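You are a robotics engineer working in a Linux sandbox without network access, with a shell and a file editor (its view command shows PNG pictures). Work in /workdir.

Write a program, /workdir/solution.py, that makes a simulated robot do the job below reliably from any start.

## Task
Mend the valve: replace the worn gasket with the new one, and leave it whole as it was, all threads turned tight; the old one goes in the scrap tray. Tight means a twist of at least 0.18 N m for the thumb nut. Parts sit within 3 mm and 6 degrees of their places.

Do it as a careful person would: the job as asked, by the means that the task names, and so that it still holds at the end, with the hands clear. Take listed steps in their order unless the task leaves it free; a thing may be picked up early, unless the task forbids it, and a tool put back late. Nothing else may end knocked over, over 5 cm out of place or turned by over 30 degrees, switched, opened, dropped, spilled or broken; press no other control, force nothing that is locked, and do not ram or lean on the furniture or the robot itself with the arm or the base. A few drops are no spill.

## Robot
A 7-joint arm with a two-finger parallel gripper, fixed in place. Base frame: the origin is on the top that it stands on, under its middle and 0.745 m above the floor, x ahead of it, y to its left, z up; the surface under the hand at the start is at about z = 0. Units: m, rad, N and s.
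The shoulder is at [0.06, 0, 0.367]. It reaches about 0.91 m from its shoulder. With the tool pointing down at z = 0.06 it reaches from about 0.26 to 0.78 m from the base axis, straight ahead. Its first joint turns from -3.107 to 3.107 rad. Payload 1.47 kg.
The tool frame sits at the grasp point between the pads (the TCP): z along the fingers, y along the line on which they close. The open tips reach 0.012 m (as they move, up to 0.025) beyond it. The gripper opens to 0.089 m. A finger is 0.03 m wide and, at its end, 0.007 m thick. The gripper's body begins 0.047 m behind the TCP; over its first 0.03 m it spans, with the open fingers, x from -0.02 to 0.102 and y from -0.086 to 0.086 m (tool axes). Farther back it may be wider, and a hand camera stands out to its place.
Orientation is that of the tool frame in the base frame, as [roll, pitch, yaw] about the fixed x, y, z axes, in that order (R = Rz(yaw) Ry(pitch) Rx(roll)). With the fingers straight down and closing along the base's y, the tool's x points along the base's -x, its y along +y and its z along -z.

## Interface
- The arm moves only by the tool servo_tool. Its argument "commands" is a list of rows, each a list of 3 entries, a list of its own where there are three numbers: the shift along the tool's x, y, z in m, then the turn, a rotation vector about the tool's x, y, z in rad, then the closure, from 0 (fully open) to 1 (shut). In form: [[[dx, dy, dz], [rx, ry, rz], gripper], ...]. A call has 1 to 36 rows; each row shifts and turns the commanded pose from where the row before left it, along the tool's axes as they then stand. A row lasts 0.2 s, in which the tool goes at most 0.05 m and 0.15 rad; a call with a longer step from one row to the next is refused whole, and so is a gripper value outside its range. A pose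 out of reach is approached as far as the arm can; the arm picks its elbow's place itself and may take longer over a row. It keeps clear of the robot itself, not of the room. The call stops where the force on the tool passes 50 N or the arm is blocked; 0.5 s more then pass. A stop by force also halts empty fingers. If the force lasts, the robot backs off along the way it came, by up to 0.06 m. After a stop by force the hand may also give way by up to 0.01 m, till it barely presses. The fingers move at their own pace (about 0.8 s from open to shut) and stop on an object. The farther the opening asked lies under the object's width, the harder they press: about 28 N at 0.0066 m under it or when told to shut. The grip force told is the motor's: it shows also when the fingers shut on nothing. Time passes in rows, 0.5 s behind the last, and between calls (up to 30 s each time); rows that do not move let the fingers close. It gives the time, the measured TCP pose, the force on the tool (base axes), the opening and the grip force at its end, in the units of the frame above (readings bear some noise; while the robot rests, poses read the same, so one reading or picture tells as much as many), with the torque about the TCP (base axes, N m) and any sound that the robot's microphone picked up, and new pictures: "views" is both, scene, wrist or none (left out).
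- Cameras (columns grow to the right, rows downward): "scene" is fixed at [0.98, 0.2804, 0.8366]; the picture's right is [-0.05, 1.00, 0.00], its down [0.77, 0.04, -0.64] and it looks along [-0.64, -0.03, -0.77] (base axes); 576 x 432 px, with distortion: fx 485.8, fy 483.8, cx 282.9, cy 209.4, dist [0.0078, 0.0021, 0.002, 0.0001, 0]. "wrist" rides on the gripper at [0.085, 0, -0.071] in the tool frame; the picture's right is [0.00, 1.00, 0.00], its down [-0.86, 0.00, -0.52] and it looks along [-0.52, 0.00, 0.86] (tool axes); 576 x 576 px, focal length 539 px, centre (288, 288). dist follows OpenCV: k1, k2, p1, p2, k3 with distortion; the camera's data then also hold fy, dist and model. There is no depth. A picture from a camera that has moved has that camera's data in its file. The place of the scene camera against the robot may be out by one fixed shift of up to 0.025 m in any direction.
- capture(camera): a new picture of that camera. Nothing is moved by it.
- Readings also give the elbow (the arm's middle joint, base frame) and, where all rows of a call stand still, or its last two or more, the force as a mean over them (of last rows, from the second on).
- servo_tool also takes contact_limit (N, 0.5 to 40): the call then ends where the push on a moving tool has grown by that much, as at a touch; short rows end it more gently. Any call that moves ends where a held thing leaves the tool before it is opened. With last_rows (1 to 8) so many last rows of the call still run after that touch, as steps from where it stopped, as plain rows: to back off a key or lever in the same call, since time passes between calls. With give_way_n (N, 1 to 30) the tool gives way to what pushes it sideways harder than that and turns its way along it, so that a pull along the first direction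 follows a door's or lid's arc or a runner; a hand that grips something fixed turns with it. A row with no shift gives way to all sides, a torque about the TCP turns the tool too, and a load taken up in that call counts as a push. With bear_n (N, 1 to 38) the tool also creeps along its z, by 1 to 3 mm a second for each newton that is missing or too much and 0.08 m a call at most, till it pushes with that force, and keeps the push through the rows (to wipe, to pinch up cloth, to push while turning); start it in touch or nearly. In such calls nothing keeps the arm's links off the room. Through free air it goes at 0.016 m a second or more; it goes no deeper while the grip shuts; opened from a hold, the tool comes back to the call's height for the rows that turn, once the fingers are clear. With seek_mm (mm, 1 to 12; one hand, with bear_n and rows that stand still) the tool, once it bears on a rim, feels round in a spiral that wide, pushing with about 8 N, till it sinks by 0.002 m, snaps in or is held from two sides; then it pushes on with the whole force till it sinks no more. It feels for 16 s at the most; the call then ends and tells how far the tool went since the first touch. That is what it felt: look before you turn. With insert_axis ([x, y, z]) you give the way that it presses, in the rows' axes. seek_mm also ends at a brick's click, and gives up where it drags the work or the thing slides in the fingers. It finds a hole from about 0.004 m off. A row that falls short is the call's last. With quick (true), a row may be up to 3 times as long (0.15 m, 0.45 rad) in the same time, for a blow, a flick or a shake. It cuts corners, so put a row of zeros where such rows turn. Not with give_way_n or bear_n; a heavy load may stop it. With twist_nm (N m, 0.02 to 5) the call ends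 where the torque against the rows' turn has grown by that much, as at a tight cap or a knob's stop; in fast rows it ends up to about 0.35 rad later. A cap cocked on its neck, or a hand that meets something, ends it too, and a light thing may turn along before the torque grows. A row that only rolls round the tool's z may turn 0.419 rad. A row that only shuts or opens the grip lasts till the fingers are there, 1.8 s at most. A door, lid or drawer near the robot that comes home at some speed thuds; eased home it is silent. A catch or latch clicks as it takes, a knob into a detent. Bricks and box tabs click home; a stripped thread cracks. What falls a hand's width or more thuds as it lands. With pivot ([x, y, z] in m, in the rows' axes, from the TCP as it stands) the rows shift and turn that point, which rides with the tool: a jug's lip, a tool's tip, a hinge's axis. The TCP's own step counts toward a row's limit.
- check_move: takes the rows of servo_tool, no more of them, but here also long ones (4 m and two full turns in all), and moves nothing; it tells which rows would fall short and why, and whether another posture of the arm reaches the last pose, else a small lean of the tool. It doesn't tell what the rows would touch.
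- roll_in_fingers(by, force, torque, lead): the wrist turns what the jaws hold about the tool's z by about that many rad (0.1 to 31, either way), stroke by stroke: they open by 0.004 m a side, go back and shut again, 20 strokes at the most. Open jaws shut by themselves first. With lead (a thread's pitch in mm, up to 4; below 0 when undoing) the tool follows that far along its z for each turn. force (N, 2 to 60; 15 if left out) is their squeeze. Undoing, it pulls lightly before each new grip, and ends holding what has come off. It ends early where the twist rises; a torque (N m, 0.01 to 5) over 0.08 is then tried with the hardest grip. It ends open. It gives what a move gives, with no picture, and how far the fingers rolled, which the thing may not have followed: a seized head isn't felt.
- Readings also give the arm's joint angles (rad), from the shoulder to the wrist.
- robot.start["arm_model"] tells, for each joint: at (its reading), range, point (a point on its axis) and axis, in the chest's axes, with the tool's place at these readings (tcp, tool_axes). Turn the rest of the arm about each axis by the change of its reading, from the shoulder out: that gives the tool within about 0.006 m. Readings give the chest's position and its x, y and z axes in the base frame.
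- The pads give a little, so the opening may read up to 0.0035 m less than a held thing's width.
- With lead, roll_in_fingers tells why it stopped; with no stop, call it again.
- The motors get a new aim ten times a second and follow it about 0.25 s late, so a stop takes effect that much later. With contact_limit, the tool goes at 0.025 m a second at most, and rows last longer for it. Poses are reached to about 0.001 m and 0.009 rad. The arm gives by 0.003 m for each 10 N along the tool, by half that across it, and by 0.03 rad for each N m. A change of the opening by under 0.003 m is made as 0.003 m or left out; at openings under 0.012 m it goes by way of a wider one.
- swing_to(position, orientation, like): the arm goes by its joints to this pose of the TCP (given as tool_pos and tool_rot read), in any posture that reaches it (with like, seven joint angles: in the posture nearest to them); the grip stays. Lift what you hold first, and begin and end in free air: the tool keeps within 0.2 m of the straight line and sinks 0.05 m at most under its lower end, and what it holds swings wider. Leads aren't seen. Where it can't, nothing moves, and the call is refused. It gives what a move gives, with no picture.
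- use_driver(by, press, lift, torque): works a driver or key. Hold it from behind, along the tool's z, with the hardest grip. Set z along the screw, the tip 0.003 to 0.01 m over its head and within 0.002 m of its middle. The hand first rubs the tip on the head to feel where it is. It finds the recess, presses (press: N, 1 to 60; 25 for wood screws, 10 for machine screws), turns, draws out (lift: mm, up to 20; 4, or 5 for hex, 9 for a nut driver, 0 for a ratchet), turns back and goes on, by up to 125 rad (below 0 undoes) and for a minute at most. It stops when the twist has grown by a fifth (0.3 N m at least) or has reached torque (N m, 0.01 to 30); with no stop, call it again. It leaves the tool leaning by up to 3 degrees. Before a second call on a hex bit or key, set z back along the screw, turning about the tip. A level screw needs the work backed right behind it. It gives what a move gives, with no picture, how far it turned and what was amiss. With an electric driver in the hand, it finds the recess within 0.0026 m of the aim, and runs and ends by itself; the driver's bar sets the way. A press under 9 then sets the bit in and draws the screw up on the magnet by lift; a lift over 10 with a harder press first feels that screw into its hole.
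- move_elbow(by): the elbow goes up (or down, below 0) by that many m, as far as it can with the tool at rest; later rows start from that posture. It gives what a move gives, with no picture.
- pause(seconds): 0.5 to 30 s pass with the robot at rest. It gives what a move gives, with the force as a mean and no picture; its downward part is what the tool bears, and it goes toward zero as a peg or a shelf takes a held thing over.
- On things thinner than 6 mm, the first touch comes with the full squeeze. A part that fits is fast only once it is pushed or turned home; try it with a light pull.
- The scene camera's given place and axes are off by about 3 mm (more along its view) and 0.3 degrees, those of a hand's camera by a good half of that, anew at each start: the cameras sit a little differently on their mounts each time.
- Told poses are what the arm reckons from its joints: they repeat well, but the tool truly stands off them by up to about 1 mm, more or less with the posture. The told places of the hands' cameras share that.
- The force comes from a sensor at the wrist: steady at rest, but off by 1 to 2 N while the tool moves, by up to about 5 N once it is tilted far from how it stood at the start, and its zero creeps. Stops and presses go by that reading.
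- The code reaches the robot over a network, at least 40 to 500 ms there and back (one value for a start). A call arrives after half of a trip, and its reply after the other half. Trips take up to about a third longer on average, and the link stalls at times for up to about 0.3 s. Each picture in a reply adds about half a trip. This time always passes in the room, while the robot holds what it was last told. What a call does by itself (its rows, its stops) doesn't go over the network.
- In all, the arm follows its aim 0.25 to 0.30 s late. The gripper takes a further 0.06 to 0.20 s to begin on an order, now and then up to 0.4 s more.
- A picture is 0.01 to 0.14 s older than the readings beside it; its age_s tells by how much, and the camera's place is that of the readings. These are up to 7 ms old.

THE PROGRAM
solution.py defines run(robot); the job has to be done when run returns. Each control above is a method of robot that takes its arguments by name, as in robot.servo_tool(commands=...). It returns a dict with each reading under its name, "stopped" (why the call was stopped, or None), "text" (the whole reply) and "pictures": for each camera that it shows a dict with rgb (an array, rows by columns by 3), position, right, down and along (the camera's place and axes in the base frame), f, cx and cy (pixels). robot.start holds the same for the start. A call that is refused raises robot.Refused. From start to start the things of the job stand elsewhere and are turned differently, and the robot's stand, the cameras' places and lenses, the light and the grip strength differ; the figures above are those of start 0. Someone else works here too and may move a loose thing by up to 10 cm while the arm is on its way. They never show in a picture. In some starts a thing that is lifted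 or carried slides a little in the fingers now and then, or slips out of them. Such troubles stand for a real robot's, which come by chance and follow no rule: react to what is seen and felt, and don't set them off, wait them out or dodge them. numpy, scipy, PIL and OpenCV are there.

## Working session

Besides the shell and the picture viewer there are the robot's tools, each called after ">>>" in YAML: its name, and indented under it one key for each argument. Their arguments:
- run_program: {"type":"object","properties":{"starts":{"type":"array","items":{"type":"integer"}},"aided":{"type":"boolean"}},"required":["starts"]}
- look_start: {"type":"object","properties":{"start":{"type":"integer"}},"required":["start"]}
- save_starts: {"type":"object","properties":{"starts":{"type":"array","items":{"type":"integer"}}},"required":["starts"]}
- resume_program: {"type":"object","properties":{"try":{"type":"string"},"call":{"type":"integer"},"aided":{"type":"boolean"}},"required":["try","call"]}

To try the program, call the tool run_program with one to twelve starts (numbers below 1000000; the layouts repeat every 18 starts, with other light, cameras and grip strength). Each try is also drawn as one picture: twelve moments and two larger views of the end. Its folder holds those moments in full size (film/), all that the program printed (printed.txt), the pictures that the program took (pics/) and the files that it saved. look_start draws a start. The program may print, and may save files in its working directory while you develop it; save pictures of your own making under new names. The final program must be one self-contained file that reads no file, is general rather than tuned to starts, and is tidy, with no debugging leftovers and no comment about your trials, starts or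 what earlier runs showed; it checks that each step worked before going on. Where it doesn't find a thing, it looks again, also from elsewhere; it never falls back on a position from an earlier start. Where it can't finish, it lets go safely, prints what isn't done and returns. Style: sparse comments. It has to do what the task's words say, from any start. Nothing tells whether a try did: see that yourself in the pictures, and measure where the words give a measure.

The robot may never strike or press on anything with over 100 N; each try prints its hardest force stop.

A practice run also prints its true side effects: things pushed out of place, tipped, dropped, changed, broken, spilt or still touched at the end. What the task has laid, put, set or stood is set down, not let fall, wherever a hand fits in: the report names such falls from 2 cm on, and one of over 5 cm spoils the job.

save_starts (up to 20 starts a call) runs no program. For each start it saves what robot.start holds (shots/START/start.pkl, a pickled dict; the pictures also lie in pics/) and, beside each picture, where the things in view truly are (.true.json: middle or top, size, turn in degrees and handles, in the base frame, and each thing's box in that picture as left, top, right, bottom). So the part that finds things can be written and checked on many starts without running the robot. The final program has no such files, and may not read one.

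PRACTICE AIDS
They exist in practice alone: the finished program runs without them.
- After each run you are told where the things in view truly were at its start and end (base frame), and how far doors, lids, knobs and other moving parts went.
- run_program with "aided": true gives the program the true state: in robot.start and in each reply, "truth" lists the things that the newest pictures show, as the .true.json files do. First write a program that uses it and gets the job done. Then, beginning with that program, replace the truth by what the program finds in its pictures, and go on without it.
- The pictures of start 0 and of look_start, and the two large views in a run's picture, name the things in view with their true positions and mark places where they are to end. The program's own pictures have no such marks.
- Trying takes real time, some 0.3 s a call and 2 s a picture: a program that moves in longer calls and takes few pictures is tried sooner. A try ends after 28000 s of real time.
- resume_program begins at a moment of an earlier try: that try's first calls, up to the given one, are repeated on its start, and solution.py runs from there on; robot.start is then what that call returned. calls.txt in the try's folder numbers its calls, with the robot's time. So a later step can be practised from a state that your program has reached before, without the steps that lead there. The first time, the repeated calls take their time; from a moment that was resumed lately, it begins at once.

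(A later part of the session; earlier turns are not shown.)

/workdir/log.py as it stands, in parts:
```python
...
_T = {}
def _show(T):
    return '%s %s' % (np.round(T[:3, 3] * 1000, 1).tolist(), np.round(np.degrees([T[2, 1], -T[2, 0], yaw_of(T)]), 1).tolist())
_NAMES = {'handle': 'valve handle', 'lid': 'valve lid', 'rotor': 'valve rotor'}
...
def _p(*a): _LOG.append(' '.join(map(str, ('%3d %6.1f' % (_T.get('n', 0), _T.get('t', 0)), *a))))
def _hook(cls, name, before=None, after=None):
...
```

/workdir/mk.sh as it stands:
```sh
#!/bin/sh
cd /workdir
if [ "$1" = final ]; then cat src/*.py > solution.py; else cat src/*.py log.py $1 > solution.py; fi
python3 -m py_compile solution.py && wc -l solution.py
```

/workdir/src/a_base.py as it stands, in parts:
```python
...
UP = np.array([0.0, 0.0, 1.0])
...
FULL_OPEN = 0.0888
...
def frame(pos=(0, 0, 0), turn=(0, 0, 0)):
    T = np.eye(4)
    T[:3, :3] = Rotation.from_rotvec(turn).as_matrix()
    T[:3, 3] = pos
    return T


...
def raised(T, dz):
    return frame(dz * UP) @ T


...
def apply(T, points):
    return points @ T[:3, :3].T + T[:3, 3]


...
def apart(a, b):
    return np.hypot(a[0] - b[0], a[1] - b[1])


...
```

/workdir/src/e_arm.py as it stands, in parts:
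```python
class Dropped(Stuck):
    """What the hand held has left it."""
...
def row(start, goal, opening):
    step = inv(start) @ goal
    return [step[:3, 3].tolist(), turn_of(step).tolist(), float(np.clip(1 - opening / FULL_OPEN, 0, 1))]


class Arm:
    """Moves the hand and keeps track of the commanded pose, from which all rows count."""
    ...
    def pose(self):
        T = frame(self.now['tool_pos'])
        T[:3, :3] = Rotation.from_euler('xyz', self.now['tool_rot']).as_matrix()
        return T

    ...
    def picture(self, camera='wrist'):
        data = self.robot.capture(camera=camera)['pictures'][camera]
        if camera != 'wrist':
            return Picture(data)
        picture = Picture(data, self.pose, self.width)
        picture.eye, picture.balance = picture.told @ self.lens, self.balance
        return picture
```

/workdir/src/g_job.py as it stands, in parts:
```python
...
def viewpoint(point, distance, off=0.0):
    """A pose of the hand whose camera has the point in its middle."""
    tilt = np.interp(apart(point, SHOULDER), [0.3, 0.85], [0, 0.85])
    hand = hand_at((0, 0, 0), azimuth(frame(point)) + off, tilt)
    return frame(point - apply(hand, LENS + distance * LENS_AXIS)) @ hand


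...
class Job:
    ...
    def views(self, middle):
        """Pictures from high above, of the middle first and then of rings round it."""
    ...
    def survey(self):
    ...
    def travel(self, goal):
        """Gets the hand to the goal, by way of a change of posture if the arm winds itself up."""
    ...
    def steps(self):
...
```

```bash
cd /workdir && cat src/f_bench.py src/g_job.py
```

```text
WOOD = np.array([1.0, 0.8, 0.57])
CELL = 0.005
# Low points of the hand in the tool frame: finger roots, body, camera, the box on its back, and wrist.
HAND = np.array([*product((-0.02, 0.02), (-0.05, 0.05), [-0.02]), *product((-0.02, 0.04), (-0.07, 0, 0.07), [-0.047]),
                 *product([0.105], (-0.045, 0, 0.045), [-0.047]), *product([-0.085], (-0.04, 0.04), [-0.08]),
                 *product([-0.05], (-0.04, 0.04), (-0.16, -0.25))])
STAND = [(np.array([0.1, y, 0.0]), 0.072, 0.105) for y in (-0.075, 0.005, 0.085, 0.165)]


def wood_colour(pictures, valve):
    """The colour of the bench round the valve, with green at 1."""
    ring = apply(valve, polar(np.array([[0.11], [0.125], [0.14]]), np.linspace(0, 2 * PI, 90)).reshape(-1, 3))
    rgb = np.vstack([sample(p.smooth, p.project(ring)[None])[0][p.read(p.clear, ring, False)] for p in pictures]) + 1
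    rgb = rgb[(rgb[:, 0] > 1.2 * rgb[:, 2]) & (rgb[:, 0] < 250)]
    return np.median(rgb / rgb[:, 1:2], 0)


def wooden(picture):
    r, g, b = cv2.split(cv2.GaussianBlur(picture.smooth, (0, 0), 1.5) * picture.balance / WOOD.astype(np.float32) + 1)
    glare = ramp(picture.smooth[..., 0], 235, 255)
    return (np.abs(np.log(r / g) + 0.02 * glare) < 0.085) & (np.abs(np.log(b / g) - 0.02) < 0.13) & (g > 45)


def past_edge(pictures, grid):
    """The cells that lie, seen from the grid's middle, behind the longest straight edge."""
    slope, count = np.zeros(grid.shape[:2], complex), np.zeros(grid.shape[:2])
    for picture in pictures:
        seen = ndimage.binary_erosion(picture.read(picture.clear, grid, False), iterations=3)
        shade = np.log(sample(picture.smooth, picture.project(grid))[..., 2] + 10)
        rise = ndimage.gaussian_filter(shade, 1, (1, 0)) + 1j * ndimage.gaussian_filter(shade, 1, (0, 1))
        slope += seen * ramp(abs(rise), 0.02, 0.05) * np.exp(2j * np.angle(rise))
        count += seen
    offsets, longest, past = (grid - grid.mean((0, 1))) / CELL, 0, count < 0
    for angle in np.radians(np.arange(0, 360, 0.75)):
        steps = np.maximum(offsets @ polar(1, angle), 0).astype(int)
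        votes = abs(slope) / np.maximum(count, 1) * (abs(wrap(np.angle(slope) - 2 * angle)) < 0.4) * (steps > 20)
        lengths = ndimage.uniform_filter1d(np.bincount(steps.ravel(), votes.ravel()), 3)
        if lengths.max() > longest:
            longest, past = lengths.max(), steps >= lengths.argmax()
    return past


def fingertips(opening):
    return np.array(list(product((-0.015, 0.015), (-opening / 2 - 0.01, opening / 2 + 0.01), [0.025])))


def strain(hand):
    """A measure of how awkward a pose of the hand is for the arm; above 1 it is hardly in reach."""
    wrist = apply(hand, np.array([0, 0, -0.247]))
    reach = np.hypot(apart(wrist, SHOULDER), wrist[2] - 0.367)
    off = abs(wrap(heading_of(hand) - azimuth(hand)))
    return ramp(0.34 - reach, 0, 0.2) * 2 + ramp(reach, 0.6, 0.8) * 2 + 0.1 * off + ramp(off, 2.0, 3.0) * 2


class Bench:
    """Where the bench top is bare, and what stands on it."""

    def __init__(self, valve, pictures, known):
        self.origin = valve[:3, 3] * [1, 1, 0] - [0.6, 0.6, 0]
        steps = np.arange(0, 1.2, CELL)
        x, y = np.meshgrid(steps, steps, indexing='ij')
        self.grid = self.origin + np.stack([x, y, 0 * x], -1)
        votes = np.zeros(x.shape)
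        for picture in pictures:
            eye = picture.eye[:3, 3]
            behind = Solid('', 0, 0.125, 0.1, at=valve).depth(eye, (self.grid - eye).reshape(-1, 3)).reshape(x.shape) < 1
            seen = picture.read(picture.clear, self.grid, False)
            votes += np.where(picture.read(wooden(picture), self.grid, False), 1.0, -0.9 * ~behind) * seen
        top = votes > 0
        for middle, radius, _ in known:
            top |= np.linalg.norm(self.grid[..., :2] - middle[:2], axis=-1) < radius + 0.012
        top = ndimage.binary_opening(ndimage.binary_closing(top) & ~past_edge(pictures, self.grid), iterations=2)
        labels, _ = ndimage.label(top)
        top = labels == labels[len(steps) // 2, len(steps) // 2]
        self.margin = CELL * (ndimage.distance_transform_edt(top) - ndimage.distance_transform_edt(~top))

    def inland(self, points):
        """How far the points lie from the bench's edge and from things unknown."""
        ij = np.clip(np.rint((points - self.origin)[..., :2] / CELL), 0, len(self.margin) - 1).astype(int)
        return self.margin[ij[..., 0], ij[..., 1]]

    def gap(self, points, things):
        """The room round the points; things are (middle, radius, top)."""
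        room = self.inland(points) + points[..., 2] / 4
        for middle, radius, top in things:
            beside = np.linalg.norm(points[..., :2] - middle[:2], axis=-1) - radius
            room = np.minimum(room, np.maximum(beside, points[..., 2] - top))
        return room

    def parking(self, part, start, things):
        """A bare place for the part, with room for the hand there and on the way from start."""
        places = self.grid[::2, ::2].reshape(-1, 3)
        places = places[(self.inland(places) > part.radius) & (abs(apart(places.T, SHOULDER) - 0.48) < 0.2)]
        if not len(places):
            raise Stuck(f'there is no room to set the {part.name} down')
        bearing = np.arctan2(places[:, 1], places[:, 0] - SHOULDER[0])
        radius = max(part.radius, part.opening / 2 + 0.012)
        room = self.gap(places, things) - radius
        lane = self.inland(places[:, None] + np.linspace(0, 0.8, 9)[:, None] * (start - places)[:, None]).min(1)
        low = apply(part.grips[0], HAND)
        headings = bearing[:, None, None] + np.linspace(-1.8, 1.8, 9)[:, None] + np.arctan2(low[:, 1], low[:, 0])
        hand = self.gap(places[:, None, None] + polar(np.hypot(low[:, 0], low[:, 1]), headings, low[:, 2]), things)
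        worth = (np.minimum(room, 0.025) + 3 * np.minimum(room - 0.012, 0) + 0.5 * np.minimum(lane - radius, 0.06)
                 + 3 * np.minimum(hand.min(2).max(1) - 0.015, 0) - 0.05 * apart(places.T, start)
                 - 0.1 * np.maximum(0.38 - apart(places.T, SHOULDER), 0) - 0.3 * np.maximum(abs(bearing) - 1.3, 0))
        return places[worth.argmax()]


PITCH = 0.001
NUT_TURNS = 6.1
SEEN = 0.35


def viewpoint(point, distance, off=0.0):
    """A pose of the hand whose camera has the point in its middle."""
    tilt = np.interp(apart(point, SHOULDER), [0.3, 0.85], [0, 0.85])
    hand = hand_at((0, 0, 0), azimuth(frame(point)) + off, tilt)
    return frame(point - apply(hand, LENS + distance * LENS_AXIS)) @ hand


def differ(a, b):
    """How far apart two poses are, and by what angle."""
    return np.linalg.norm(a[:3, 3] - b[:3, 3]), np.linalg.norm(turn_of(inv(a) @ b))


class Job:
    def __init__(self, robot):
        self.arm = Arm(robot)
        self.handle, self.nuts, self.lid, self.rotor, self.worn, self.new = make_parts()
        self.parts = [self.handle, *self.nuts, self.lid, self.rotor, self.worn, self.new]
        self.valve = self.tray = self.bench = self.load = None

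    # Looking round

    def views(self, middle):
        """Pictures from high above, of the middle first and then of rings round it."""
        offsets = [np.zeros(3), *polar(0.2, np.arange(6) * PI / 3), *polar(0.38, np.arange(10) * PI / 5)]
        for point in middle * [1, 1, 0] + np.array(offsets):
            if 0.15 < apart(point, SHOULDER) < 0.95:
                hand = viewpoint(point, 0.45)
                hand[2, 3] = max(hand[2, 3], 0.32)
                self.travel(hand)
                yield self.arm.picture()

    def search(self, name, spot, least, middle, pictures=()):
        """The best sighting in the given pictures, or else the first one on a look round."""
        found = max(map(spot, pictures), key=lambda found: found.quality, default=Fit(0.0, None))
        views = self.views(middle)
        while found.quality < least:
            picture = next(views, None)
            if picture is None:
                raise Stuck(f'the {name} is nowhere to be seen')
            found = spot(picture)
        return found.pose

    def survey(self):
        arm = self.arm
        scene = arm.picture('scene')
        rough = self.search('valve', spot_valve, 0.35, SHOULDER + [0.4, 0, 0], [scene])
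        bearing, pictures = azimuth(rough), []
        station = SHOULDER + polar(max(apart(rough[:3, 3], SHOULDER), 0.36), bearing, 0.34)
        for heading in bearing + np.array([2.36, 0.79, -0.79, -2.36]):
            arm.move(hand_at(station + polar(0.04, heading), heading))
            pictures.append(arm.picture())
        arm.balance = (WOOD / WOOD[1] / wood_colour(pictures, rough)).astype(np.float32)
        for picture in pictures:
            picture.balance = arm.balance
        self.measure_valve(pictures, rough)
        at = self.valve[:3, 3]
        self.tray = self.search('scrap tray', spot_tray, 0.3, at, [*pictures, scene])
        for point in (self.tray[:3, 3] + at) / 2, self.tray[:3, 3]:
            self.travel(viewpoint(point, 0.45))
            pictures.append(arm.picture())
        self.tray = self.search('scrap tray', spot_tray, 0.7, self.tray[:3, 3], pictures)
        self.new.pose = self.search('new gasket', lambda p: self.new.hunt(p, at[2], [at]), 0.5, at, pictures)
        self.bench = Bench(self.valve, pictures, self.things())
        things = self.things()
        for part in (self.lid, self.rotor, self.handle, *self.nuts):
            part.parking = self.bench.parking(part, part.home[:3, 3], things)
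            things.append((part.parking, part.radius, part.height))

    def measure_valve(self, pictures, rough):
        """Finds the valve and the camera's own error together, from far and near at several headings."""
        arm, sightings = self.arm, []

        def sight(picture, guess, accuracy):
            found = locate(picture, VALVE, [guess], (0.004, 0.004, 0.002, 0, 0, 0.05))
            if found.quality > 0.55:
                sightings.append((picture, found.pose, accuracy))

        for picture in pictures:
            spotted = spot_valve(picture)
            if spotted.quality > 0.35:
                sight(picture, spotted.pose, 0.001)
        if not sightings:
            raise Stuck('the valve could not be made out')
        valve, _ = calibrate(sightings)
        for off in (-2.1, 0.0, 2.1):
            arm.move(hand_at(valve[:3, 3] + 0.215 * UP, azimuth(valve) + off))
            sight(arm.picture(), valve, 0.0003)
        self.valve, arm.lens = calibrate(sightings)
        for picture in pictures:
            picture.eye = picture.told @ arm.lens
        seats = [HANDLE_Z * UP, *polar(STUD_CIRCLE, STUD_ANGLES, NUT_Z), LID_Z * UP, ROTOR_Z * UP, GASKET_Z * UP]
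        for part, seat in zip(self.parts, seats):
            part.pose = part.home = self.valve @ frame(seat)

    def things(self, *without):
        """(middle, radius, top) of what is known to stand on the bench."""
        things = STAND + [(p.pose[:3, 3], p.radius, p.pose[2, 3] + p.height)
                          for p in self.parts if p.pose is not None and p not in without]
        if self.valve is not None:
            things += [(self.valve[:3, 3], 0.1, 0.02), (self.valve[:3, 3], 0.09, 0.098)]
        if self.tray is not None:
            things += [(corner, 0.055, 0.022) for corner in apply(self.tray, polar(0.052, PI / 4 + np.arange(4) * PI / 2))]
        return things

    # Seeing one part

    def match(self, part, picture, guess, spread, about=None):
        found = locate(picture, part.solids + placed(BODY, inv(guess) @ self.valve), [guess], spread, about)
        pose = part.turned_like(found.pose, guess)
        if part is self.rotor:
            pose = pose @ level((0, 0, 0), rib_turn(picture, pose))
        return Fit(found.quality, pose)

    def see(self, part):
        """Looks at the part from where the hand is; tells how far it is from where it was thought."""
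        found = self.match(part, self.arm.picture(), part.pose, (0.003, 0.003, 0.0005, 0, 0, 0.08))
        if found.quality < SEEN:
            return np.inf
        shift, _ = differ(found.pose, part.pose)
        part.pose = found.pose
        return shift

    def see_in_hand(self, part):
        """Measures how the part sits in the fingers."""
        picture, hand = self.arm.picture(), self.arm.pose
        pads = hand @ frame((0, 0, 0.015))
        still = self.match(part, picture, hand @ part.held, (0.001, 0.0005, 0.0007, 0.005, 0.01, 0.02), pads)
        slid = self.match(part, picture, hand @ part.held, (0.003, 0.001, 0.004, 0.02, 0.1, 0.08), pads)
        found = slid if slid.quality > still.quality + 0.04 else still
        if found.quality > SEEN:
            part.pose, part.held = found.pose, inv(hand) @ found.pose
        return found.quality > SEEN

    def find(self, part):
        others = [p.pose[:3, 3] for p in self.parts if p is not part]
        found = self.search(part.name, lambda p: part.hunt(p, self.valve[2, 3], others), 0.5, part.pose[:3, 3])
        part.pose = part.turned_like(found, part.pose)

    # Moving parts

    def travel(self, goal):
        """Gets the hand to the goal, by way of a change of posture if the arm winds itself up."""
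        with suppress(Cramped):
            self.cross(goal)
            if not self.arm.twisted:
                return
        bearing, _, _, _, *lean = coordinates(self.arm.aim)
        if self.valve is not None:
            bearing = azimuth(self.valve)
        self.arm.untwist(from_coordinates([bearing, 0.38 + 0.2 * lean[1], 0.32, 0, *lean]))
        self.cross(goal)

    def cross(self, goal):
        """Goes up, across and down, so that the hand and its load pass over everything."""
        arm, load = self.arm, self.load
        low = np.vstack([HAND, fingertips(arm.opening)])
        if load:
            rings = polar(np.array([[0.3], [0.65], [1]]) * load.radius, np.arange(16) * PI / 8).reshape(-1, 3)
            low = np.vstack([low, apply(load.held, rings)])
        points = np.vstack([apply(T, low) - T[2, 3] * UP for T in [arm.aim, *way(arm.aim, goal, 0.02)]])
        height = max(arm.aim[2, 3], goal[2, 3])
        for middle, radius, top in self.things(load):
            over = np.linalg.norm((points - middle)[:, :2], axis=1) < radius + 0.015
            height = np.max(top + 0.018 - points[over, 2], initial=height)
        for stop in raised(arm.aim, height - arm.aim[2, 3]), raised(goal, height - goal[2, 3]), goal:
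            if max(differ(arm.aim, stop)) > 0.002:
                arm.move(stop)

    def awkward(self, part, pose, grip):
        """How hard it is to hold the part at that pose by that grip."""
        hand = pose @ grip
        beside = [thing for thing in self.things(part) if apart(thing[0], pose[:3, 3]) > thing[1]]
        room = self.bench.gap(apply(hand, np.vstack([HAND, fingertips(part.opening)])), beside).min()
        return strain(hand) + 100 * max(0.012 - room, 0)

    def best_grip(self, part, goals):
        def cost(grip):
            novel = part.habit is not None and not np.allclose(grip, part.habit)
            return self.awkward(part, part.pose, grip) + min(self.awkward(part, T, grip) for T in goals) + 0.3 * novel
        return min(part.grips, key=cost)

    def reach(self, part, goals):
        """Brings the open fingers round the part, following it if it is moved meanwhile."""
        arm = self.arm
        for _ in range(8):
            grip = self.best_grip(part, goals)
            above = part.height + 0.008 - apply(grip, fingertips(part.opening))[:, 2].min()
            arm.opening = part.opening
            self.travel(raised(part.pose @ grip, above + 0.04))
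            shift = self.see(part)
            if shift < 0.006:
                arm.move(raised(part.pose @ grip, above), 0.02)
                shift = self.see(part)
            if shift < 0.002:
                if arm.glide(part.pose @ grip, 5, 0.003) or arm.glide(part.pose @ grip, 8):
                    return grip
                arm.move(raised(arm.aim, above + 0.01), 0.02)
            elif shift == np.inf:
                self.find(part)
        raise Stuck(f'the fingers would not go round the {part.name}')

    def pick(self, part, goals):
        arm = self.arm
        for _ in range(3):
            grip = self.reach(part, goals)
            part.held = inv(arm.pose) @ part.pose
            arm.set_fingers(0.0)
            if abs(arm.width - part.width) < 0.0035 and self.see_in_hand(part):
                arm.holding, self.load = arm.width, part
                return grip
            self.release(part)
        raise Stuck(f'the {part.name} could not be gripped')

    def release(self, part):
        self.load = None
        self.arm.set_fingers(part.opening)
        self.arm.move(raised(self.arm.aim, 0.04), 0.015)

    def put(self, part, goals, lead):
        """Lowers the held part onto the handiest of the goals; tells whether it got all the way down."""
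        arm = self.arm
        goal = min(goals, key=lambda T: self.awkward(part, T, inv(part.held)))
        self.travel(raised(goal @ inv(part.held), lead + 0.008))
        for nudge in [np.zeros(3), np.zeros(3), *polar(0.001, np.arange(5) * 0.8 * PI)]:
            self.see_in_hand(part)
            hand = frame(nudge) @ goal @ inv(part.held)
            arm.move(raised(hand, lead + 0.003), 0.01)
            for limit in (4, 8):
                arm.glide(raised(hand, -0.004), limit)
                part.pose = arm.pose @ part.held
                if part.pose[2, 3] < goal[2, 3] + 0.002:
                    return True
            arm.move(raised(hand, lead + 0.008), 0.01)
        return False

    def carry(self, part, goals, lead, loosen=None):
        """Takes the part to one of the goals and lets go of it there."""
        for _ in range(5):
            try:
                at_home = part.home is not None and differ(part.pose, part.home)[0] < 0.008
                grip = self.pick(part, goals())
                if at_home and part.habit is None:
                    part.home, part.habit = part.pose, grip
                if at_home and loosen:
                    loosen(part)
                self.arm.move(raised(self.arm.aim, part.lead + 0.008 if at_home else 0.02), 0.01)
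                if not self.put(part, goals(), lead):
                    raise Stuck(f'the {part.name} would not go into its place')
                self.release(part)
                return
            except Dropped:
                self.load = None
                part.pose = self.arm.pose @ part.held
                self.arm.opening = FULL_OPEN
                if part.home is not None and apart(part.pose[:3, 3], part.home[:3, 3]) < 0.01:
                    part.pose = part.home
                else:
                    self.find(part)
        raise Stuck(f'the {part.name} kept slipping')

    def take_off(self, part, loosen=None):
        self.carry(part, lambda: [frame(part.parking) @ T for T in turns(18)], 0.004, loosen)

    def put_on(self, part, count=1, lift=0.0):
        self.carry(part, lambda: [raised(part.home, lift) @ T for T in turns(count)], part.lead)
        self.see(part)

    # The steps

    def pull_off(self, handle):
        self.arm.follow([raised(self.arm.aim, z) for z in np.arange(0.002, 0.021, 0.002)])

    def stroke(self, nut, sense, **guards):
        """Turns the nut by as much as the wrist allows: 1 does it up, -1 undoes it."""
        arm = self.arm
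        arm.opening, arm.holding = nut.opening, 0.0
        arm.roll(-sense * arm.roll_room()[sense < 0], start=hand_at(nut.pose[:3, 3] + 0.034 * UP, heading_of(arm.aim)))
        arm.trim()
        arm.opening, start = 0.0, coordinates(arm.aim)[3]
        free = arm.roll(sense * arm.roll_room()[sense > 0], PITCH, **guards)
        if arm.width < nut.width - 0.004:
            raise Dropped('the nut is not between the fingers')
        turned = coordinates(arm.aim)[3] - start
        nut.pose = raised(nut.pose, PITCH * turned / (2 * PI))
        return free

    def unscrew(self, nut):
        arm = self.arm
        for _ in range(16):
            self.stroke(nut, -1)
            if nut.pose[2, 3] - nut.home[2, 3] > NUT_TURNS * PITCH:
                hand, nut.held = arm.aim, inv(arm.aim) @ nut.pose
                if arm.glide(raised(hand, 0.006), 6):
                    arm.holding = arm.width
                    return
                arm.glide(hand, 10)
        raise Stuck('a thumb nut would not come off')

    def screw_on(self, nut):
        arm = self.arm
        self.put_on(nut, 24, NUT_TURNS * PITCH)
        self.reach(nut, [nut.pose])
        for _ in range(16):
            step = 0.41 if nut.pose[2, 3] - nut.home[2, 3] > 1.2 * PITCH else 0.15
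            if not self.stroke(nut, 1, step=step, twist_nm=0.18) and self.tighten(nut):
                self.release(nut)
                return
        raise Stuck('a thumb nut would not come tight')

    def tighten(self, nut):
        """Turns on in small steps until the twist holds; tells whether it does."""
        arm = self.arm
        if arm.roll_room()[1] < 1.5:
            arm.set_fingers(nut.opening)
            arm.roll(-1.5)
            arm.set_fingers(0.0)
        twists = []
        while len(twists) < 18 and (len(twists) < 2 or min(twists[-2:]) < 0.27):
            arm.roll(0.07, PITCH)
            twists.append(arm.twist)
        return min(twists[-2:]) >= 0.27 or np.median(twists[-7:]) > 0.2

    def scrap(self):
        def goals():
            if self.load:
                self.travel(viewpoint(self.tray[:3, 3], 0.3))
                self.tray = self.search('scrap tray', spot_tray, 0.4, self.tray[:3, 3], [self.arm.picture()])
            return [raised(self.tray, 0.004) @ T for T in turns(18)]
        self.carry(self.worn, goals, 0.022)
        self.new.home = self.worn.home
        self.see(self.worn)

    def snap_on(self):
        arm, handle = self.arm, self.handle
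        self.put_on(handle, lift=0.0007)
        top = handle.home @ hand_at((handle.height + 0.025) * UP, heading_of(inv(handle.home) @ arm.aim))
        arm.set_fingers(0.0)
        arm.glide(raised(top, -0.004), 3)
        for _ in range(3):
            arm.follow([arm.aim] * 20, bear_n=38, give_way_n=2)
            if 'snap' in arm.now['text']:
                break
        else:
            raise Stuck('the handle did not snap on')
        arm.move(raised(arm.aim, 0.04), 0.015)

    def steps(self):
        return [('look the valve over', self.survey),
                ('pull the handle off', lambda: self.take_off(self.handle, self.pull_off)),
                *((f'undo nut {k + 1}', lambda nut=nut: self.take_off(nut, self.unscrew)) for k, nut in enumerate(self.nuts)),
                ('lift the lid off', lambda: self.take_off(self.lid)),
                ('lift the rotor out', lambda: self.take_off(self.rotor)),
                ('put the worn gasket in the scrap tray', self.scrap),
                ('fit the new gasket', lambda: self.put_on(self.new, 5)),
                ('put the rotor back', lambda: self.put_on(self.rotor)),
                ('put the lid back', lambda: self.put_on(self.lid)),
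                *((f'do up nut {k + 1}', lambda nut=nut: self.screw_on(nut)) for k, nut in enumerate(self.nuts)),
                ('press the handle on', self.snap_on)]

    def withdraw(self):
        self.arm.move(raised(self.arm.aim, max(0.3 - self.arm.aim[2, 3], 0.01)))


def run(robot):
    job = Job(robot)
    steps = job.steps()
    try:
        while steps:
            steps[0][1]()
            steps.pop(0)
    except Stuck as reason:
        print(f'Stopped: {reason}. Not done: {", ".join(name for name, _ in steps)}.')
    job.withdraw()
```

```bash
cd /workdir && cat log.py dev.py t4.py ed.py lastpics.py; ls runs | tail -30
```

```text
# ---- development log ----
import time as _time
_T = {}
def _show(T):
    return '%s %s' % (np.round(T[:3, 3] * 1000, 1).tolist(), np.round(np.degrees([T[2, 1], -T[2, 0], yaw_of(T)]), 1).tolist())
_NAMES = {'handle': 'valve handle', 'lid': 'valve lid', 'rotor': 'valve rotor'}
def _truth(part, pose):
    ts = [t for t in _T.get('now', []) if t['name'] == _NAMES.get(part.name, part.name) and 'centre' in t]
    if not ts: return ''
    t = min(ts, key=lambda t: apart(t['centre'], pose[:3, 3]))
    c = np.array(t['centre'], float)
    mine = apply(pose, np.array([0, 0, part.height / 2]))
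    if part.name == 'lid': mine = mine + polar(0.014, np.radians(t['yaw'] + 90))
    dy = np.degrees(wrap(yaw_of(pose) - np.radians(t['yaw']), 2 * PI / 5 if part.fold == 5 else 2 * PI)) if part.fold else 0
    return '| true %s yaw %s tilt %s err %s dyaw %.1f' % (t['centre'], t['yaw'], t['tilt'], np.round((mine - c) * 1000, 1).tolist(), dy)
class _Robot:
    def __init__(self, robot): self._r = robot; self.n = 0
    def __getattr__(self, name):
        f = getattr(self._r, name)
        if name in ('start', 'Refused'): return f
        def call(**kw):
            self.n += 1; _T['n'] = self.n
            o = f(**kw)
            if 'time_s' in o: _T['t'] = o['time_s']
            if name == 'capture' and 'truth' in o: _T['now'] = o['truth']
            heard = [l for l in o['text'].split('\n') if 'heard' in l]
            heard += [l for l in o['text'].split('\n') if 'out of reach' in l]
            if name == 'swing_to': _p('SWING', o['joint angles'])
            if name != 'capture' and (o.get('stopped') or heard):
                _p('   ', name, {k: v for k, v in kw.items() if k != 'commands'}, 'z', o['tool_pos'][2], 'F', o['force'], 'T', o['wrist_torque'][2], 'w', o['gripper_width'], heard, (o.get('stopped') or '').replace('the force on the tool changed by as much as was asked', 'touch').replace('the commanded pose', 'cp')[:90])
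            return o
        return call
_LOG = []
def _p(*a): _LOG.append(' '.join(map(str, ('%3d %6.1f' % (_T.get('n', 0), _T.get('t', 0)), *a))))
def _hook(cls, name, before=None, after=None):
    f = getattr(cls, name, None)
    if f is None: return
    def g(self, *a, **k):
        if before: before(self, *a, **k)
        r = f(self, *a, **k)
        if after: after(self, r, *a, **k)
        return r
    setattr(cls, name, g)
_PICS = []
def _pic(s, p, *a, **k):
    p.index = len(_PICS)
    _PICS.append(dict(n=_T['n'], told=p.told, eye=p.eye, hand=p.hand, opening=p.opening, balance=p.balance, truth=_T.get('now'), matches=[]))
_hook(Arm, 'picture', after=_pic)
def _m(self, r, part, picture, *a, **k):
    _T.setdefault('q', []).append(round(float(r.quality), 2)); _T['pic'] = picture.index
    _PICS[picture.index]['matches'].append((part.name, a, tuple(r), self.valve))
def _q(): return '#%d %s' % (_T.get('pic', 0), _T.pop('q', []))
_hook(Job, 'match', after=_m)
_hook(Job, 'see', after=lambda s, r, part, *a, **k: _p('  see', part.name, _q(), 'shift %.1f' % (r * 1000), _show(part.pose), _truth(part, part.pose)))
def _ih(s, part): _T['held'] = part.held
_hook(Job, 'see_in_hand', before=_ih, after=lambda s, r, part: _p('  hand', part.name, _q(), 'chg', _show(inv(_T['held']) @ part.held), 'w', s.arm.width, s.arm.now['grip_force'], _truth(part, part.pose)))
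_hook(Job, 'find', before=lambda s, part, *a, **k: _p('FIND', part.name), after=lambda s, r, part, *a, **k: _p('  found', _show(part.pose), _truth(part, part.pose)))
_hook(Job, 'carry', before=lambda s, part, *a, **k: _p('CARRY', part.name))
_hook(Job, 'put', after=lambda s, r, part, *a, **k: _p('  put', r, _show(part.pose), 'home', part.home is not None and _show(part.home), 'q', s.arm.now['joint angles']))
_hook(Job, 'survey', after=lambda s, r: _p('valve', _show(s.valve), 'lens', np.round(s.arm.lens[:3, 3] * 1000, 1), np.round(turn_of(s.arm.lens) * 1000, 1), 'tray', _show(s.tray), 'new', _show(s.new.pose), 'park', [np.round(apply(inv(s.valve), p.parking)[:2], 2).tolist() for p in s.parts[:6]]))
def _tw(s, r, angle, *a, **k):
    if abs(angle) < 0.2: _T.setdefault('tw', []).append(s.twist)
_hook(Arm, 'roll', after=_tw)
_hook(Job, 'tighten', after=lambda s, r, nut: _p('  tighten', r, _T.pop('tw', []), 'z', round(nut.pose[2, 3] - nut.home[2, 3], 4), 'w', s.arm.width))
_hook(Arm, 'untwist', before=lambda s, st: _p('UNTWIST', s.now['joint angles'], np.round(coordinates(s.aim), 2)))
_hook(Job, 'travel', after=lambda s, r, g: _p('    at', np.round(coordinates(g)[[0, 1, 2, 3, 5]], 2), np.round(s.arm.now['joint angles'], 2)))
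_ex = Stuck.__init__
def _exi(self, *a):
    _p('RAISE', type(self).__name__.upper(), *a); Exception.__init__(self, *a)
    if isinstance(self, Dropped) and 'truth' in _T['robot'].start:
        for cam in 'scene', 'wrist':
            _p('   seen', cam, [(t['name'], t['centre'], t['yaw'], t['tilt']) for t in _T['robot'].capture(camera=cam)['truth'] if 'centre' in t and 'tray' not in t['name'] and t['name'] != 'leaflet'])
            _PICS.append(dict(n=_T['n'], truth=_T['now']))
Stuck.__init__ = _exi
_run = run
def run(robot):
    t0 = _time.process_time(); _T['robot'] = robot
    try:
        _run(_Robot(robot))
    finally:
        import pickle; pickle.dump(_PICS, open('pics.pkl', 'wb'))
        _p('END cpu', round(_time.process_time() - t0))
        open('log.txt', 'w').write('\n'.join(_LOG) + '\n')
    print(_LOG[-1], {k: n for k in ('FIND', 'UNTWIST', 'put False', 'out of reach', 'DROP') if (n := sum(k in l for l in _LOG))})
import glob, json, pickle, sys, time
import numpy as np, cv2
from PIL import Image
SRC = sorted(glob.glob('/workdir/src/[a-z]_*.py'))
for f in SRC:
    exec(compile(open(f).read(), f, 'exec'))
from viz import save, gam
MOUNT = np.eye(4); MOUNT[:3] = np.array([[0, 1, 0], [-0.856, 0, -0.517], [-0.517, 0, 0.856], [0.085, 0, -0.071]]).T
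def pic(f, opening=0.0888):
    c = json.load(open(f.replace('.png', '.json')))
    c['rgb'] = np.array(Image.open(f).convert('RGB'))
    p = Picture(c)
    if 'wrist' in f: p.hand, p.opening = p.told @ inv(MOUNT), opening
    return p
def rp(run, n, opening=0.0888):
    return pic(glob.glob(f'/workdir/runs/{run:03d}_*/pics/{n:03d}_wrist.png')[0], opening)
def things(s):
    out = {}
    for c in ('scene', 'wrist'):
        for t in json.load(open(f'/workdir/shots/{s % 18}/pics/000_{c}.true.json'))['things']:
            out.setdefault(t['name'], t)
    return out
def show(T): return np.round(T[:3, 3] * 1000, 1).tolist(), np.round(np.degrees([T[2, 1], -T[2, 0], yaw_of(T)]), 1).tolist()
def valve_truth(s):
    t = things(s)['valve handle']; return level([*t['centre'][:2], 0], np.radians(t['yaw']))
def survey(s, run=17):
    return [pic(f) for f in sorted(glob.glob(f'/workdir/runs/{run:03d}_start{s}/pics/*_wrist.png'))[1:]]
def overlay(p, solids, T, zoom=2, size=None, g=0.7):
    pts, n, col = outline(p, solids, T)
    uv = p.project(apply(T, pts))
    im = cv2.resize(gam(p.rgb, g), None, fx=zoom, fy=zoom, interpolation=cv2.INTER_CUBIC)
    for q in (uv + 0.5) * zoom - 0.5:
        cv2.circle(im, (int(round(q[0] * 16)), int(round(q[1] * 16))), 16, (0, 255, 0), -1, cv2.LINE_AA, 4)
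    if size and len(uv):
        c = np.clip(((uv.min(0) + uv.max(0)) / 2 * zoom).astype(int), size // 2, np.array(im.shape[1::-1]) - size // 2)
        im = im[c[1] - size // 2:c[1] + size // 2, c[0] - size // 2:c[0] + size // 2]
    return im
def rundir(run, s=None):
    return glob.glob(f'/workdir/runs/{run:03d}_start{"*" if s is None else s}')[0]
def logged(run, s=None):
    d = rundir(run, s)
    meta = pickle.load(open(glob.glob(d + '/**/pics.pkl', recursive=True)[0], 'rb'))
    fs = sorted(glob.glob(d + '/pics/*.png'), key=lambda f: int(f.split('/')[-1].split('_')[0]))[-len(meta):]
    return list(zip(fs, meta))
def lp(entry):
    f, m = entry
    p = pic(f); p.told, p.eye, p.hand, p.opening, p.balance = m['told'], m['eye'], m['hand'], m['opening'], m['balance']
    return p


def run(robot):
    arm = Arm(robot)
    def tr(tag):
        t = robot.capture(camera='wrist')['truth'] + robot.capture(camera='scene')['truth']
        d = {x['name']: x for x in t}
        print(tag, [(n[-6:], d[n]['centre'], d[n]['tilt']) for n in ('valve rotor', 'valve spring', 'thrust washer') if n in d], arm.width, arm.now['force'][2], arm.now['tool_pos'][2])
        return d
    arm.opening = 0.04
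    arm.move(viewpoint(np.array([0.476, 0.419, 0.03]), 0.3))
    d = tr('start')
    c = np.array(d['valve rotor']['centre']); z = np.array(d['thrust washer']['centre']) - c
    az = np.arctan2(z[1], z[0]); t = np.radians(d['valve rotor']['tilt'])
    T = level(c, az) @ frame(turn=(0, t, 0)) @ frame((0, 0, -0.0425))
    w = np.array(d['thrust washer']['centre'])
    A = hand_at(w, az, -0.3) @ frame((0.0, -0.001, -0.0245 + 0.0075))
    print(np.round(coordinates(A), 2), strain(A), _show(A))
    arm.opening = 0.037
    arm.move(raised(A, 0.12))
    arm.move(raised(A, 0.04))
    pass
    print(arm.glide(A, 4, 0.003))
    tr('down')
    arm.set_fingers(0.0)
    tr('gripped')
    arm.move(raised(arm.aim, 0.02), 0.005)
    tr('up')
    for k in range(4):
        print(arm.follow([raised(arm.aim, z) for z in np.linspace(0, 0.02, 6)]), arm.now['stopped'])
        tr('up')
    for k in range(3):
        arm.move(arm.aim @ frame(turn=(0, 0.43, 0)), 0.02)
        tr('turned')
        robot.pause(seconds=4)
        pass
def sub(f, a, b, n=1):
    f = f if '/' in f or f.endswith('.py') else __import__('glob').glob(f'/workdir/src/{f}_*.py')[0]
    s = open(f).read(); assert s.count(a) == n, (f, a, s.count(a)); open(f, 'w').write(s.replace(a, b))
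exec(open('/workdir/dev.py').read())
# usage: run:start:index[,index...] ...
ims = []
for a in sys.argv[2:]:
    r, s, ks = a.split(':')
    L = logged(int(r), int(s))
    for k in ks.split(','):
        f, m = L[int(k)]
        im = gam(np.array(Image.open(f).convert('RGB')), 0.8)
        im = cv2.resize(im, None, fx=0.75, fy=0.75, interpolation=cv2.INTER_AREA)
        cv2.putText(im, f'{s} #{k} n{m["n"]}', (5, 18), 0, 0.6, (0, 255, 0), 2)
        ims.append(im)
        print(s, k, [(t['name'], t['centre'], t['yaw'], t['tilt']) for t in (m['truth'] or []) if 'centre' in t and (t['tilt'] > 2 or sys.argv[1] in t['name'])])
save(ims, min(len(ims), 3))
026_start17
028_start18
028_start19
028_start20
028_start21
028_start22
028_start24
028_start25
028_start26
028_start27
028_start28
028_start29
028_start30
029_start19
029_start21
029_start22
029_start31
029_start32
029_start33
029_start34
029_start35
029_start36
029_start37
029_start38
029_start39
030_start22
031_start22
032_start22
033_start22
034_start22
```

```bash
cd /workdir && cat slides.py | head -30; python3 slides.py 28 29 2>&1 | cut -c1-170 | head -60; sed -n 1,60p runs/029_start31/*/log.txt runs/029_start31/log.txt 2>/dev/null | cut -c1-200 | head -40
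```

```text
import glob, re, sys, numpy as np
for f in sorted(sum((glob.glob(f'runs/{int(r):03d}_*/log.txt') for r in sys.argv[1:]), [])):
    for l in open(f):
        m = re.search(r'hand (.*?) #(\d+) (\[.*?\]) chg (\[.*?\]) (\[.*?\]) w (\S+)', l)
        if m:
            q, d, a = (np.array(eval(m.group(k))) for k in (3, 4, 5))
            t = re.search(r'tilt (\d+) err (\[.*?\]) dyaw (\S+)', l)
            e = np.abs(eval(t.group(2))).max() if t else 0
            if np.abs(d).max() > 2.2 or np.abs(a).max() > 2.5 or q.max() < 0.45 or e > 2.6:
                print(f[5:16], l.strip()[:11], m.group(1), '#' + m.group(2), q, d, a, m.group(6), t and t.groups())
028_start18 70  192.2   thumb nut #17 [0.76 0.83] [ 1.8 -0.1 -2.3] [-0.2 -1.2 -0. ] 0.0243 ('0', '[-0.3, -1.3, -0.7]', '0.0')
028_start18 107  299.2  thumb nut #21 [0.67 0.82] [ 1.9 -0.2 -3. ] [ 0.  -1.3 -0. ] 0.026 ('4', '[-0.1, -0.9, -0.7]', '0.0')
028_start20 107  278.7  thumb nut #21 [0.68 0.67] [-2.3  0.6 -1.5] [0.1 0.2 0. ] 0.0244 ('0', '[0.8, 1.7, 0.5]', '0.0')
028_start27 243  553.2  new gasket #44 [0.37 0.65] [-0.9 -1.5  5.3] [-7.4  7.7  0.5] 0.0073 ('11', '[1.6, -0.6, -0.3]', '0.0')
029_start22 34   84.2   handle #13 [0.77 0.79] [-0.1  0.3  0.4] [-0.1  0.3 -5.4] 0.0296 ('0', '[0.4, 1.3, 0.8]', '0.6')
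029_start33 163  422.1  lid #29 [0.6  0.58] [-0.6  0.5 -0.7] [0.  0.3 3.7] 0.0476 ('0', '[-1.3, -0.4, -0.5]', '-0.3')
029_start37 160  430.4  lid #29 [0.61 0.59] [-0.8  0.7 -0.5] [ 0.1 -0.1  4.8] 0.0475 ('0', '[-0.2, 0.4, -0.1]', '-0.4')
029_start37 458 1063.8  handle #87 [0.66 0.81] [-0.7 -0.1  1.3] [-0.4  6.2 -0.1] 0.0299 ('6', '[0.3, -0.1, 1.6]', '0.2')
029_start38 367  820.0  thumb nut #71 [0.43 0.41] [0.5 0.7 0.3] [ 0.  -0.2 -0. ] 0.0244 ('0', '[-0.1, 0.1, -0.7]', '0.0')
029_start39 107  284.0  thumb nut #21 [0.5  0.63] [ 1.9 -2.4 -4.1] [-1.1 -1.5 -0. ] 0.0239 ('3', '[-1.3, -1.6, -0.8]', '0.0')
 17   40.7     at [1.06 0.6  0.35 0.   0.48] [ 0.51  0.14  0.57  2.03 -0.14  0.52  0.1 ]
 20   43.2     at [1.05 0.68 0.33 0.   0.76] [ 0.7   0.38  0.33  1.92 -0.51  0.12  0.39]
 21   43.2 valve [257.8, 377.6, 0.0] [0.0, -0.0, 45.0] lens [-0.9  0.2  2. ] [-0.1 -0.4  0.1] tray [469.6, 683.7, 0.0] [0.0, -0.0, 42.0] new [419.2, 452.0, -0.0] [0.0, -0.0, 70.9] park [[0.09, -0.15],
 21   43.2 CARRY handle
 23   56.3     at [ 1.09  0.43  0.24 -0.3   0.  ] [ 0.58 -0.02  0.5   2.34  0.01  0.82  0.29]
 24   56.3   see handle #10 [0.9] shift 0.6 [257.6, 378.0, 128.4] [0.0, -0.0, 45.0] | true [0.258, 0.378, 0.145] yaw 45.0 tilt 0 err [-0.4, 0.0, 0.9] dyaw -0.0
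 26   57.9   see handle #11 [0.91] shift 0.2 [257.6, 377.8, 128.3] [0.0, -0.0, 45.2] | true [0.258, 0.378, 0.145] yaw 45.0 tilt 0 err [-0.4, -0.2, 0.8] dyaw 0.2
 29   62.6   hand handle #12 [0.71, 0.75] chg [-0.7, -0.7, -0.2] [-0.2, 1.2, 0.0] w 0.03 27.8 | true [0.258, 0.378, 0.145] yaw 45.0 tilt 0 err [-0.3, -0.8, 0.6] dyaw 0.2
 30   65.6     servo_tool {} z 0.1811 F [-0.3, -0.1, -0.8] T -0.01 w 0.03 ['heard: pop'] 
 33   71.4     at [0.74 0.5  0.05 0.66 0.02] [ 0.47  0.64  0.25  2.1  -0.33  0.42 -0.43]
 34   71.4   hand handle #13 [0.81, 0.82] chg [-0.1, 0.7, -0.1] [-0.0, -0.4, -0.2] w 0.03 27.4 | true [0.428, 0.339, 0.029] yaw 80.0 tilt 1 err [-1.0, -1.2, 0.4] dyaw 0.0
 36   74.9     servo_tool {'contact_limit': 4} z 0.0339 F [-0.4, -0.2, 0.0] T 0.0 w 0.03 [] stopped in row 8: touch; cp now lies on the row's line, as far along as the tool got
 36   74.9   put True [428.3, 337.7, 0.5] [-0.3, 0.1, 80.0] home [257.5, 376.9, 128.1] [-0.3, 1.1, 45.2] q [0.485, 0.675, 0.229, 2.084, -0.349, 0.407, -0.415]
 38   77.7 CARRY thumb nut
 41   83.2     at [1.25 0.45 0.18 1.11 0.  ] [ 0.56  0.24  0.69  2.28 -0.24  0.68 -0.93]
 42   83.2   see thumb nut #14 [0.88] shift 0.3 [204.0, 431.2, 86.3] [0.0, -0.0, 45.0] | true [0.204, 0.432, 0.095] yaw 45.0 tilt 0 err [-0.0, -0.8, 0.8] dyaw 0.0
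 44   84.8   see thumb nut #15 [0.78] shift 0.2 [204.0, 431.2, 86.5] [0.0, -0.0, 45.0] | true [0.204, 0.432, 0.095] yaw 45.0 tilt 0 err [-0.0, -0.8, 1.0] dyaw 0.0
 47   88.6   hand thumb nut #16 [0.6, 0.59] chg [-0.9, 0.4, -0.1] [-0.1, 0.0, 0.0] w 0.0261 27.8 | true [0.204, 0.432, 0.095] yaw 45.0 tilt 0 err [-0.2, -0.7, 0.9] dyaw 0.0
 70  168.3     at [0.95 0.66 0.05 0.07 0.  ] [ 0.78  1.07  0.24  1.25 -0.28  0.86  0.07]
 71  168.3   hand thumb nut #17 [0.63, 0.62] chg [0.3, -0.3, -1.4] [0.1, 0.2, 0.0] w 0.0261 28.0 | true [0.447, 0.538, 0.02] yaw 59.0 tilt 0 err [-0.0, -0.3, 1.0] dyaw 0.0
 73  171.9     servo_tool {'contact_limit': 4} z 0.0367 F [-1.0, -0.6, 0.5] T -0.01 w 0.0261 [] stopped in row 9: touch; cp now lies on the row's line, as far along as the tool got
 73  171.9   put True [448.2, 538.4, 0.7] [0.1, 0.2, -100.1] home [203.8, 431.3, 86.4] [-0.1, -0.1, 45.0] q [0.789, 1.1, 0.236, 1.229, -0.283, 0.845, 0.072]
 75  174.6 CARRY thumb nut
 78  180.2     at [1.04 0.35 0.18 0.53 0.  ] [ 0.56 -0.13  0.49  2.65  0.11  0.61 -0.61]
 79  180.2   see thumb nut #18 [0.88] shift 0.4 [237.8, 304.2, 86.2] [0.0, -0.0, 45.0] | true [0.238, 0.305, 0.096] yaw 45.0 tilt 0 err [-0.2, -0.8, -0.3] dyaw 0.0
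 81  181.8   see thumb nut #19 [0.79] shift 0.3 [237.8, 304.3, 86.0] [0.0, -0.0, 45.0] | true [0.238, 0.305, 0.096] yaw 45.0 tilt 0 err [-0.2, -0.7, -0.5] dyaw 0.0
 84  185.3   hand thumb nut #20 [0.53, 0.53] chg [-0.1, 0.1, 0.3] [-0.1, 0.1, 0.0] w 0.0261 28.1 | true [0.238, 0.305, 0.096] yaw 45.0 tilt 0 err [-0.0, -0.8, -0.3] dyaw 0.0
107  265.6     at [0.71 0.29 0.05 0.1  0.  ] [ 0.09  0.33  0.37  2.76 -1.05  0.14  0.68]
108  265.6   hand thumb nut #21 [0.85, 0.85] chg [0.5, -0.5, -1.3] [0.1, 0.2, 0.0] w 0.0244 28.2 | true [0.278, 0.187, 0.02] yaw 112.0 tilt 0 err [-0.2, -0.4, 0.9] dyaw 0.0
110  269.1     servo_tool {'contact_limit': 4} z 0.0363 F [-1.2, -0.9, 1.0] T -0.01 w 0.0244 [] stopped in row 9: touch; cp now lies on the row's line, as far along as the tool got
110  269.1   put True [277.8, 186.9, 0.6] [0.2, -0.2, -99.7] home [238.0, 304.2, 86.2] [-0.1, 0.1, 45.0] q [0.173, 0.38, 0.288, 2.728, -1.161, 0.126, 0.785]
112  271.9 CARRY thumb nut
115  277.5 UNTWIST [-1.141, -0.529, 2.059, 2.147, 0.648, 0.841, 0.25] [ 0.97  0.48  0.18 -0.71  0.   -0.   -0.  ]
118  283.7 SWING [1.11, -0.293, -0.021, 2.365, -0.007, 1.068, 0.007]
120  287.9     at [ 0.97  0.48  0.18 -0.71 -0.  ] [ 0.97  0.26  0.    2.18 -0.    0.7   0.71]
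121  287.9   see thumb nut #22 [0.98] shift 0.5 [331.3, 397.4, 86.5] [0.0, -0.0, 45.0] | true [0.332, 0.398, 0.096] yaw 45.0 tilt 0 err [-0.7, -0.6, -0.0] dyaw 0.0
123  289.5   see thumb nut #23 [0.91] shift 0.3 [331.6, 397.6, 86.5] [0.0, -0.0, 45.0] | true [0.332, 0.398, 0.096] yaw 45.0 tilt 0 err [-0.4, -0.4, -0.0] dyaw 0.0
126  293.1   hand thumb nut #24 [0.94, 0.93] chg [-0.2, 0.3, 0.4] [0.1, 0.2, -0.0] w 0.0248 27.8 | true [0.332, 0.398, 0.096] yaw 45.0 tilt 0 err [-0.6, -0.4, 0.4] dyaw 0.0
149  374.3     at [ 0.71  0.38  0.05  0.03 -0.  ] [ 0.42  0.42  0.22  2.53 -0.42  0.22  0.28]
150  374.3   hand thumb nut #25 [0.82, 0.81] chg [0.9, -0.5, -1.8] [0.2, 0.2, -0.0] w 0.0248 27.7 | true [0.348, 0.247, 0.021] yaw 105.0 tilt 0 err [0.0, -0.2, 0.1] dyaw 0.0
```

```bash
cd /workdir && cat > drop.py <<'EOF'


# ---- development: let go of the load in mid-carry ----
_D = dict(left=None, chance=lambda part: 0.0, rng=None, seed=0)
_follow = Arm.follow
def _dfollow(self, poses, **guards):
    if _D['left'] is None or not self.holding or guards:
        return _follow(self, poses, **guards)
    n = _D['left']
    if n >= len(poses):
        _D['left'] -= len(poses)
        return _follow(self, poses, **guards)
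    _D['left'] = None
    some = [self.aim, *poses[:n + 3]][:37]
    wide = min(self.holding + 0.012, FULL_OPEN)
    rows = [row(a, b, 0.0 if k < n else wide) for k, (a, b) in enumerate(zip(some, some[1:]))]
    self.now = self.robot.servo_tool(commands=rows)
    self.aim, self.holding, self.opening = some[-1], 0.0, wide
    self.now = self.robot.servo_tool(commands=[row(self.aim, self.aim, wide)] * 3)
    _p('INJECTED at', _show(self.aim))
    raise Dropped('it slipped out of the fingers')
Arm.follow = _dfollow
def _arm_drop(job, r, part, *a, **k):
    if _D['rng'] is None:
        _D['rng'] = np.random.default_rng(int(np.asarray(_T['robot'].start['pictures']['scene']['rgb']).sum()) + _D['seed'])
    _D['left'] = int(_D['rng'].integers(5, 20)) if _D['rng'].random() < _D['chance'](part) else None
_hook(Job, 'pick', after=_arm_drop)
EOF
cat > t5.py <<'EOF'


_D['chance'] = lambda part: 1.0
def _run(robot):
    job = Job(robot)
    job.survey()
    arm = job.arm
    out = []
    def lost(part):
        at = part.pose[:3, 3]
        job.travel(raised(arm.aim, 0.05))
        first = len(_PICS)
        next(job.views(at))
        truth = list(_T['now'])
        arm.picture('scene')
        truth += _T['now']
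        ts = [t for t in truth if t['name'] == _NAMES.get(part.name, part.name) and 'centre' in t
              and all(np.linalg.norm(np.array(t['centre']) - apply(p.pose, p.height / 2 * UP)) > 0.012 for p in job.nuts if p is not part and part in job.nuts)]
        if ts:
            t = ts[0]
            try:
                job.travel(viewpoint(np.array(t['centre']), 0.25, 0.5))
                arm.picture()
            except Stuck:
                pass
            part.pose = frame(np.array(t['centre']) - part.height / 2 * UP)
            extra = {x['name'][-6:]: (x['centre'], x['tilt']) for x in truth if x['name'] in ('valve spring', 'thrust washer')} if part is job.rotor else ''
            print(part.name, 'tilt', t['tilt'], 'z', t['centre'][2], 'r', round(apart(t['centre'], job.valve[:3, 3]), 3), 'from', round(apart(t['centre'], at), 3), round(at[2], 3), extra)
        else:
            print(part.name, 'not seen')
        out.append(dict(name=part.name, first=first, last=len(_PICS), truth=ts[:1], valve=job.valve, others=[(p.name, p.pose) for p in job.parts if p is not part]))
        import pickle; pickle.dump(out, open('drops.pkl', 'wb'))
        if ts and apart(ts[0]['centre'], job.valve[:3, 3]) < 0.02 and part not in job.nuts or ts and part in job.nuts and apart(ts[0]['centre'], part.home[:3, 3]) < 0.004:
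            part.pose = part.home
            return
        raise KeyError
    job.find = lost
    for name, step in job.steps()[1:8]:
        try:
            step()
        except KeyError:
            pass
        except Stuck as e:
            print(name, e)
            break
EOF
cat drop.py t5.py > x.py; ./mk.sh x.py
```

```text
1326 solution.py
```

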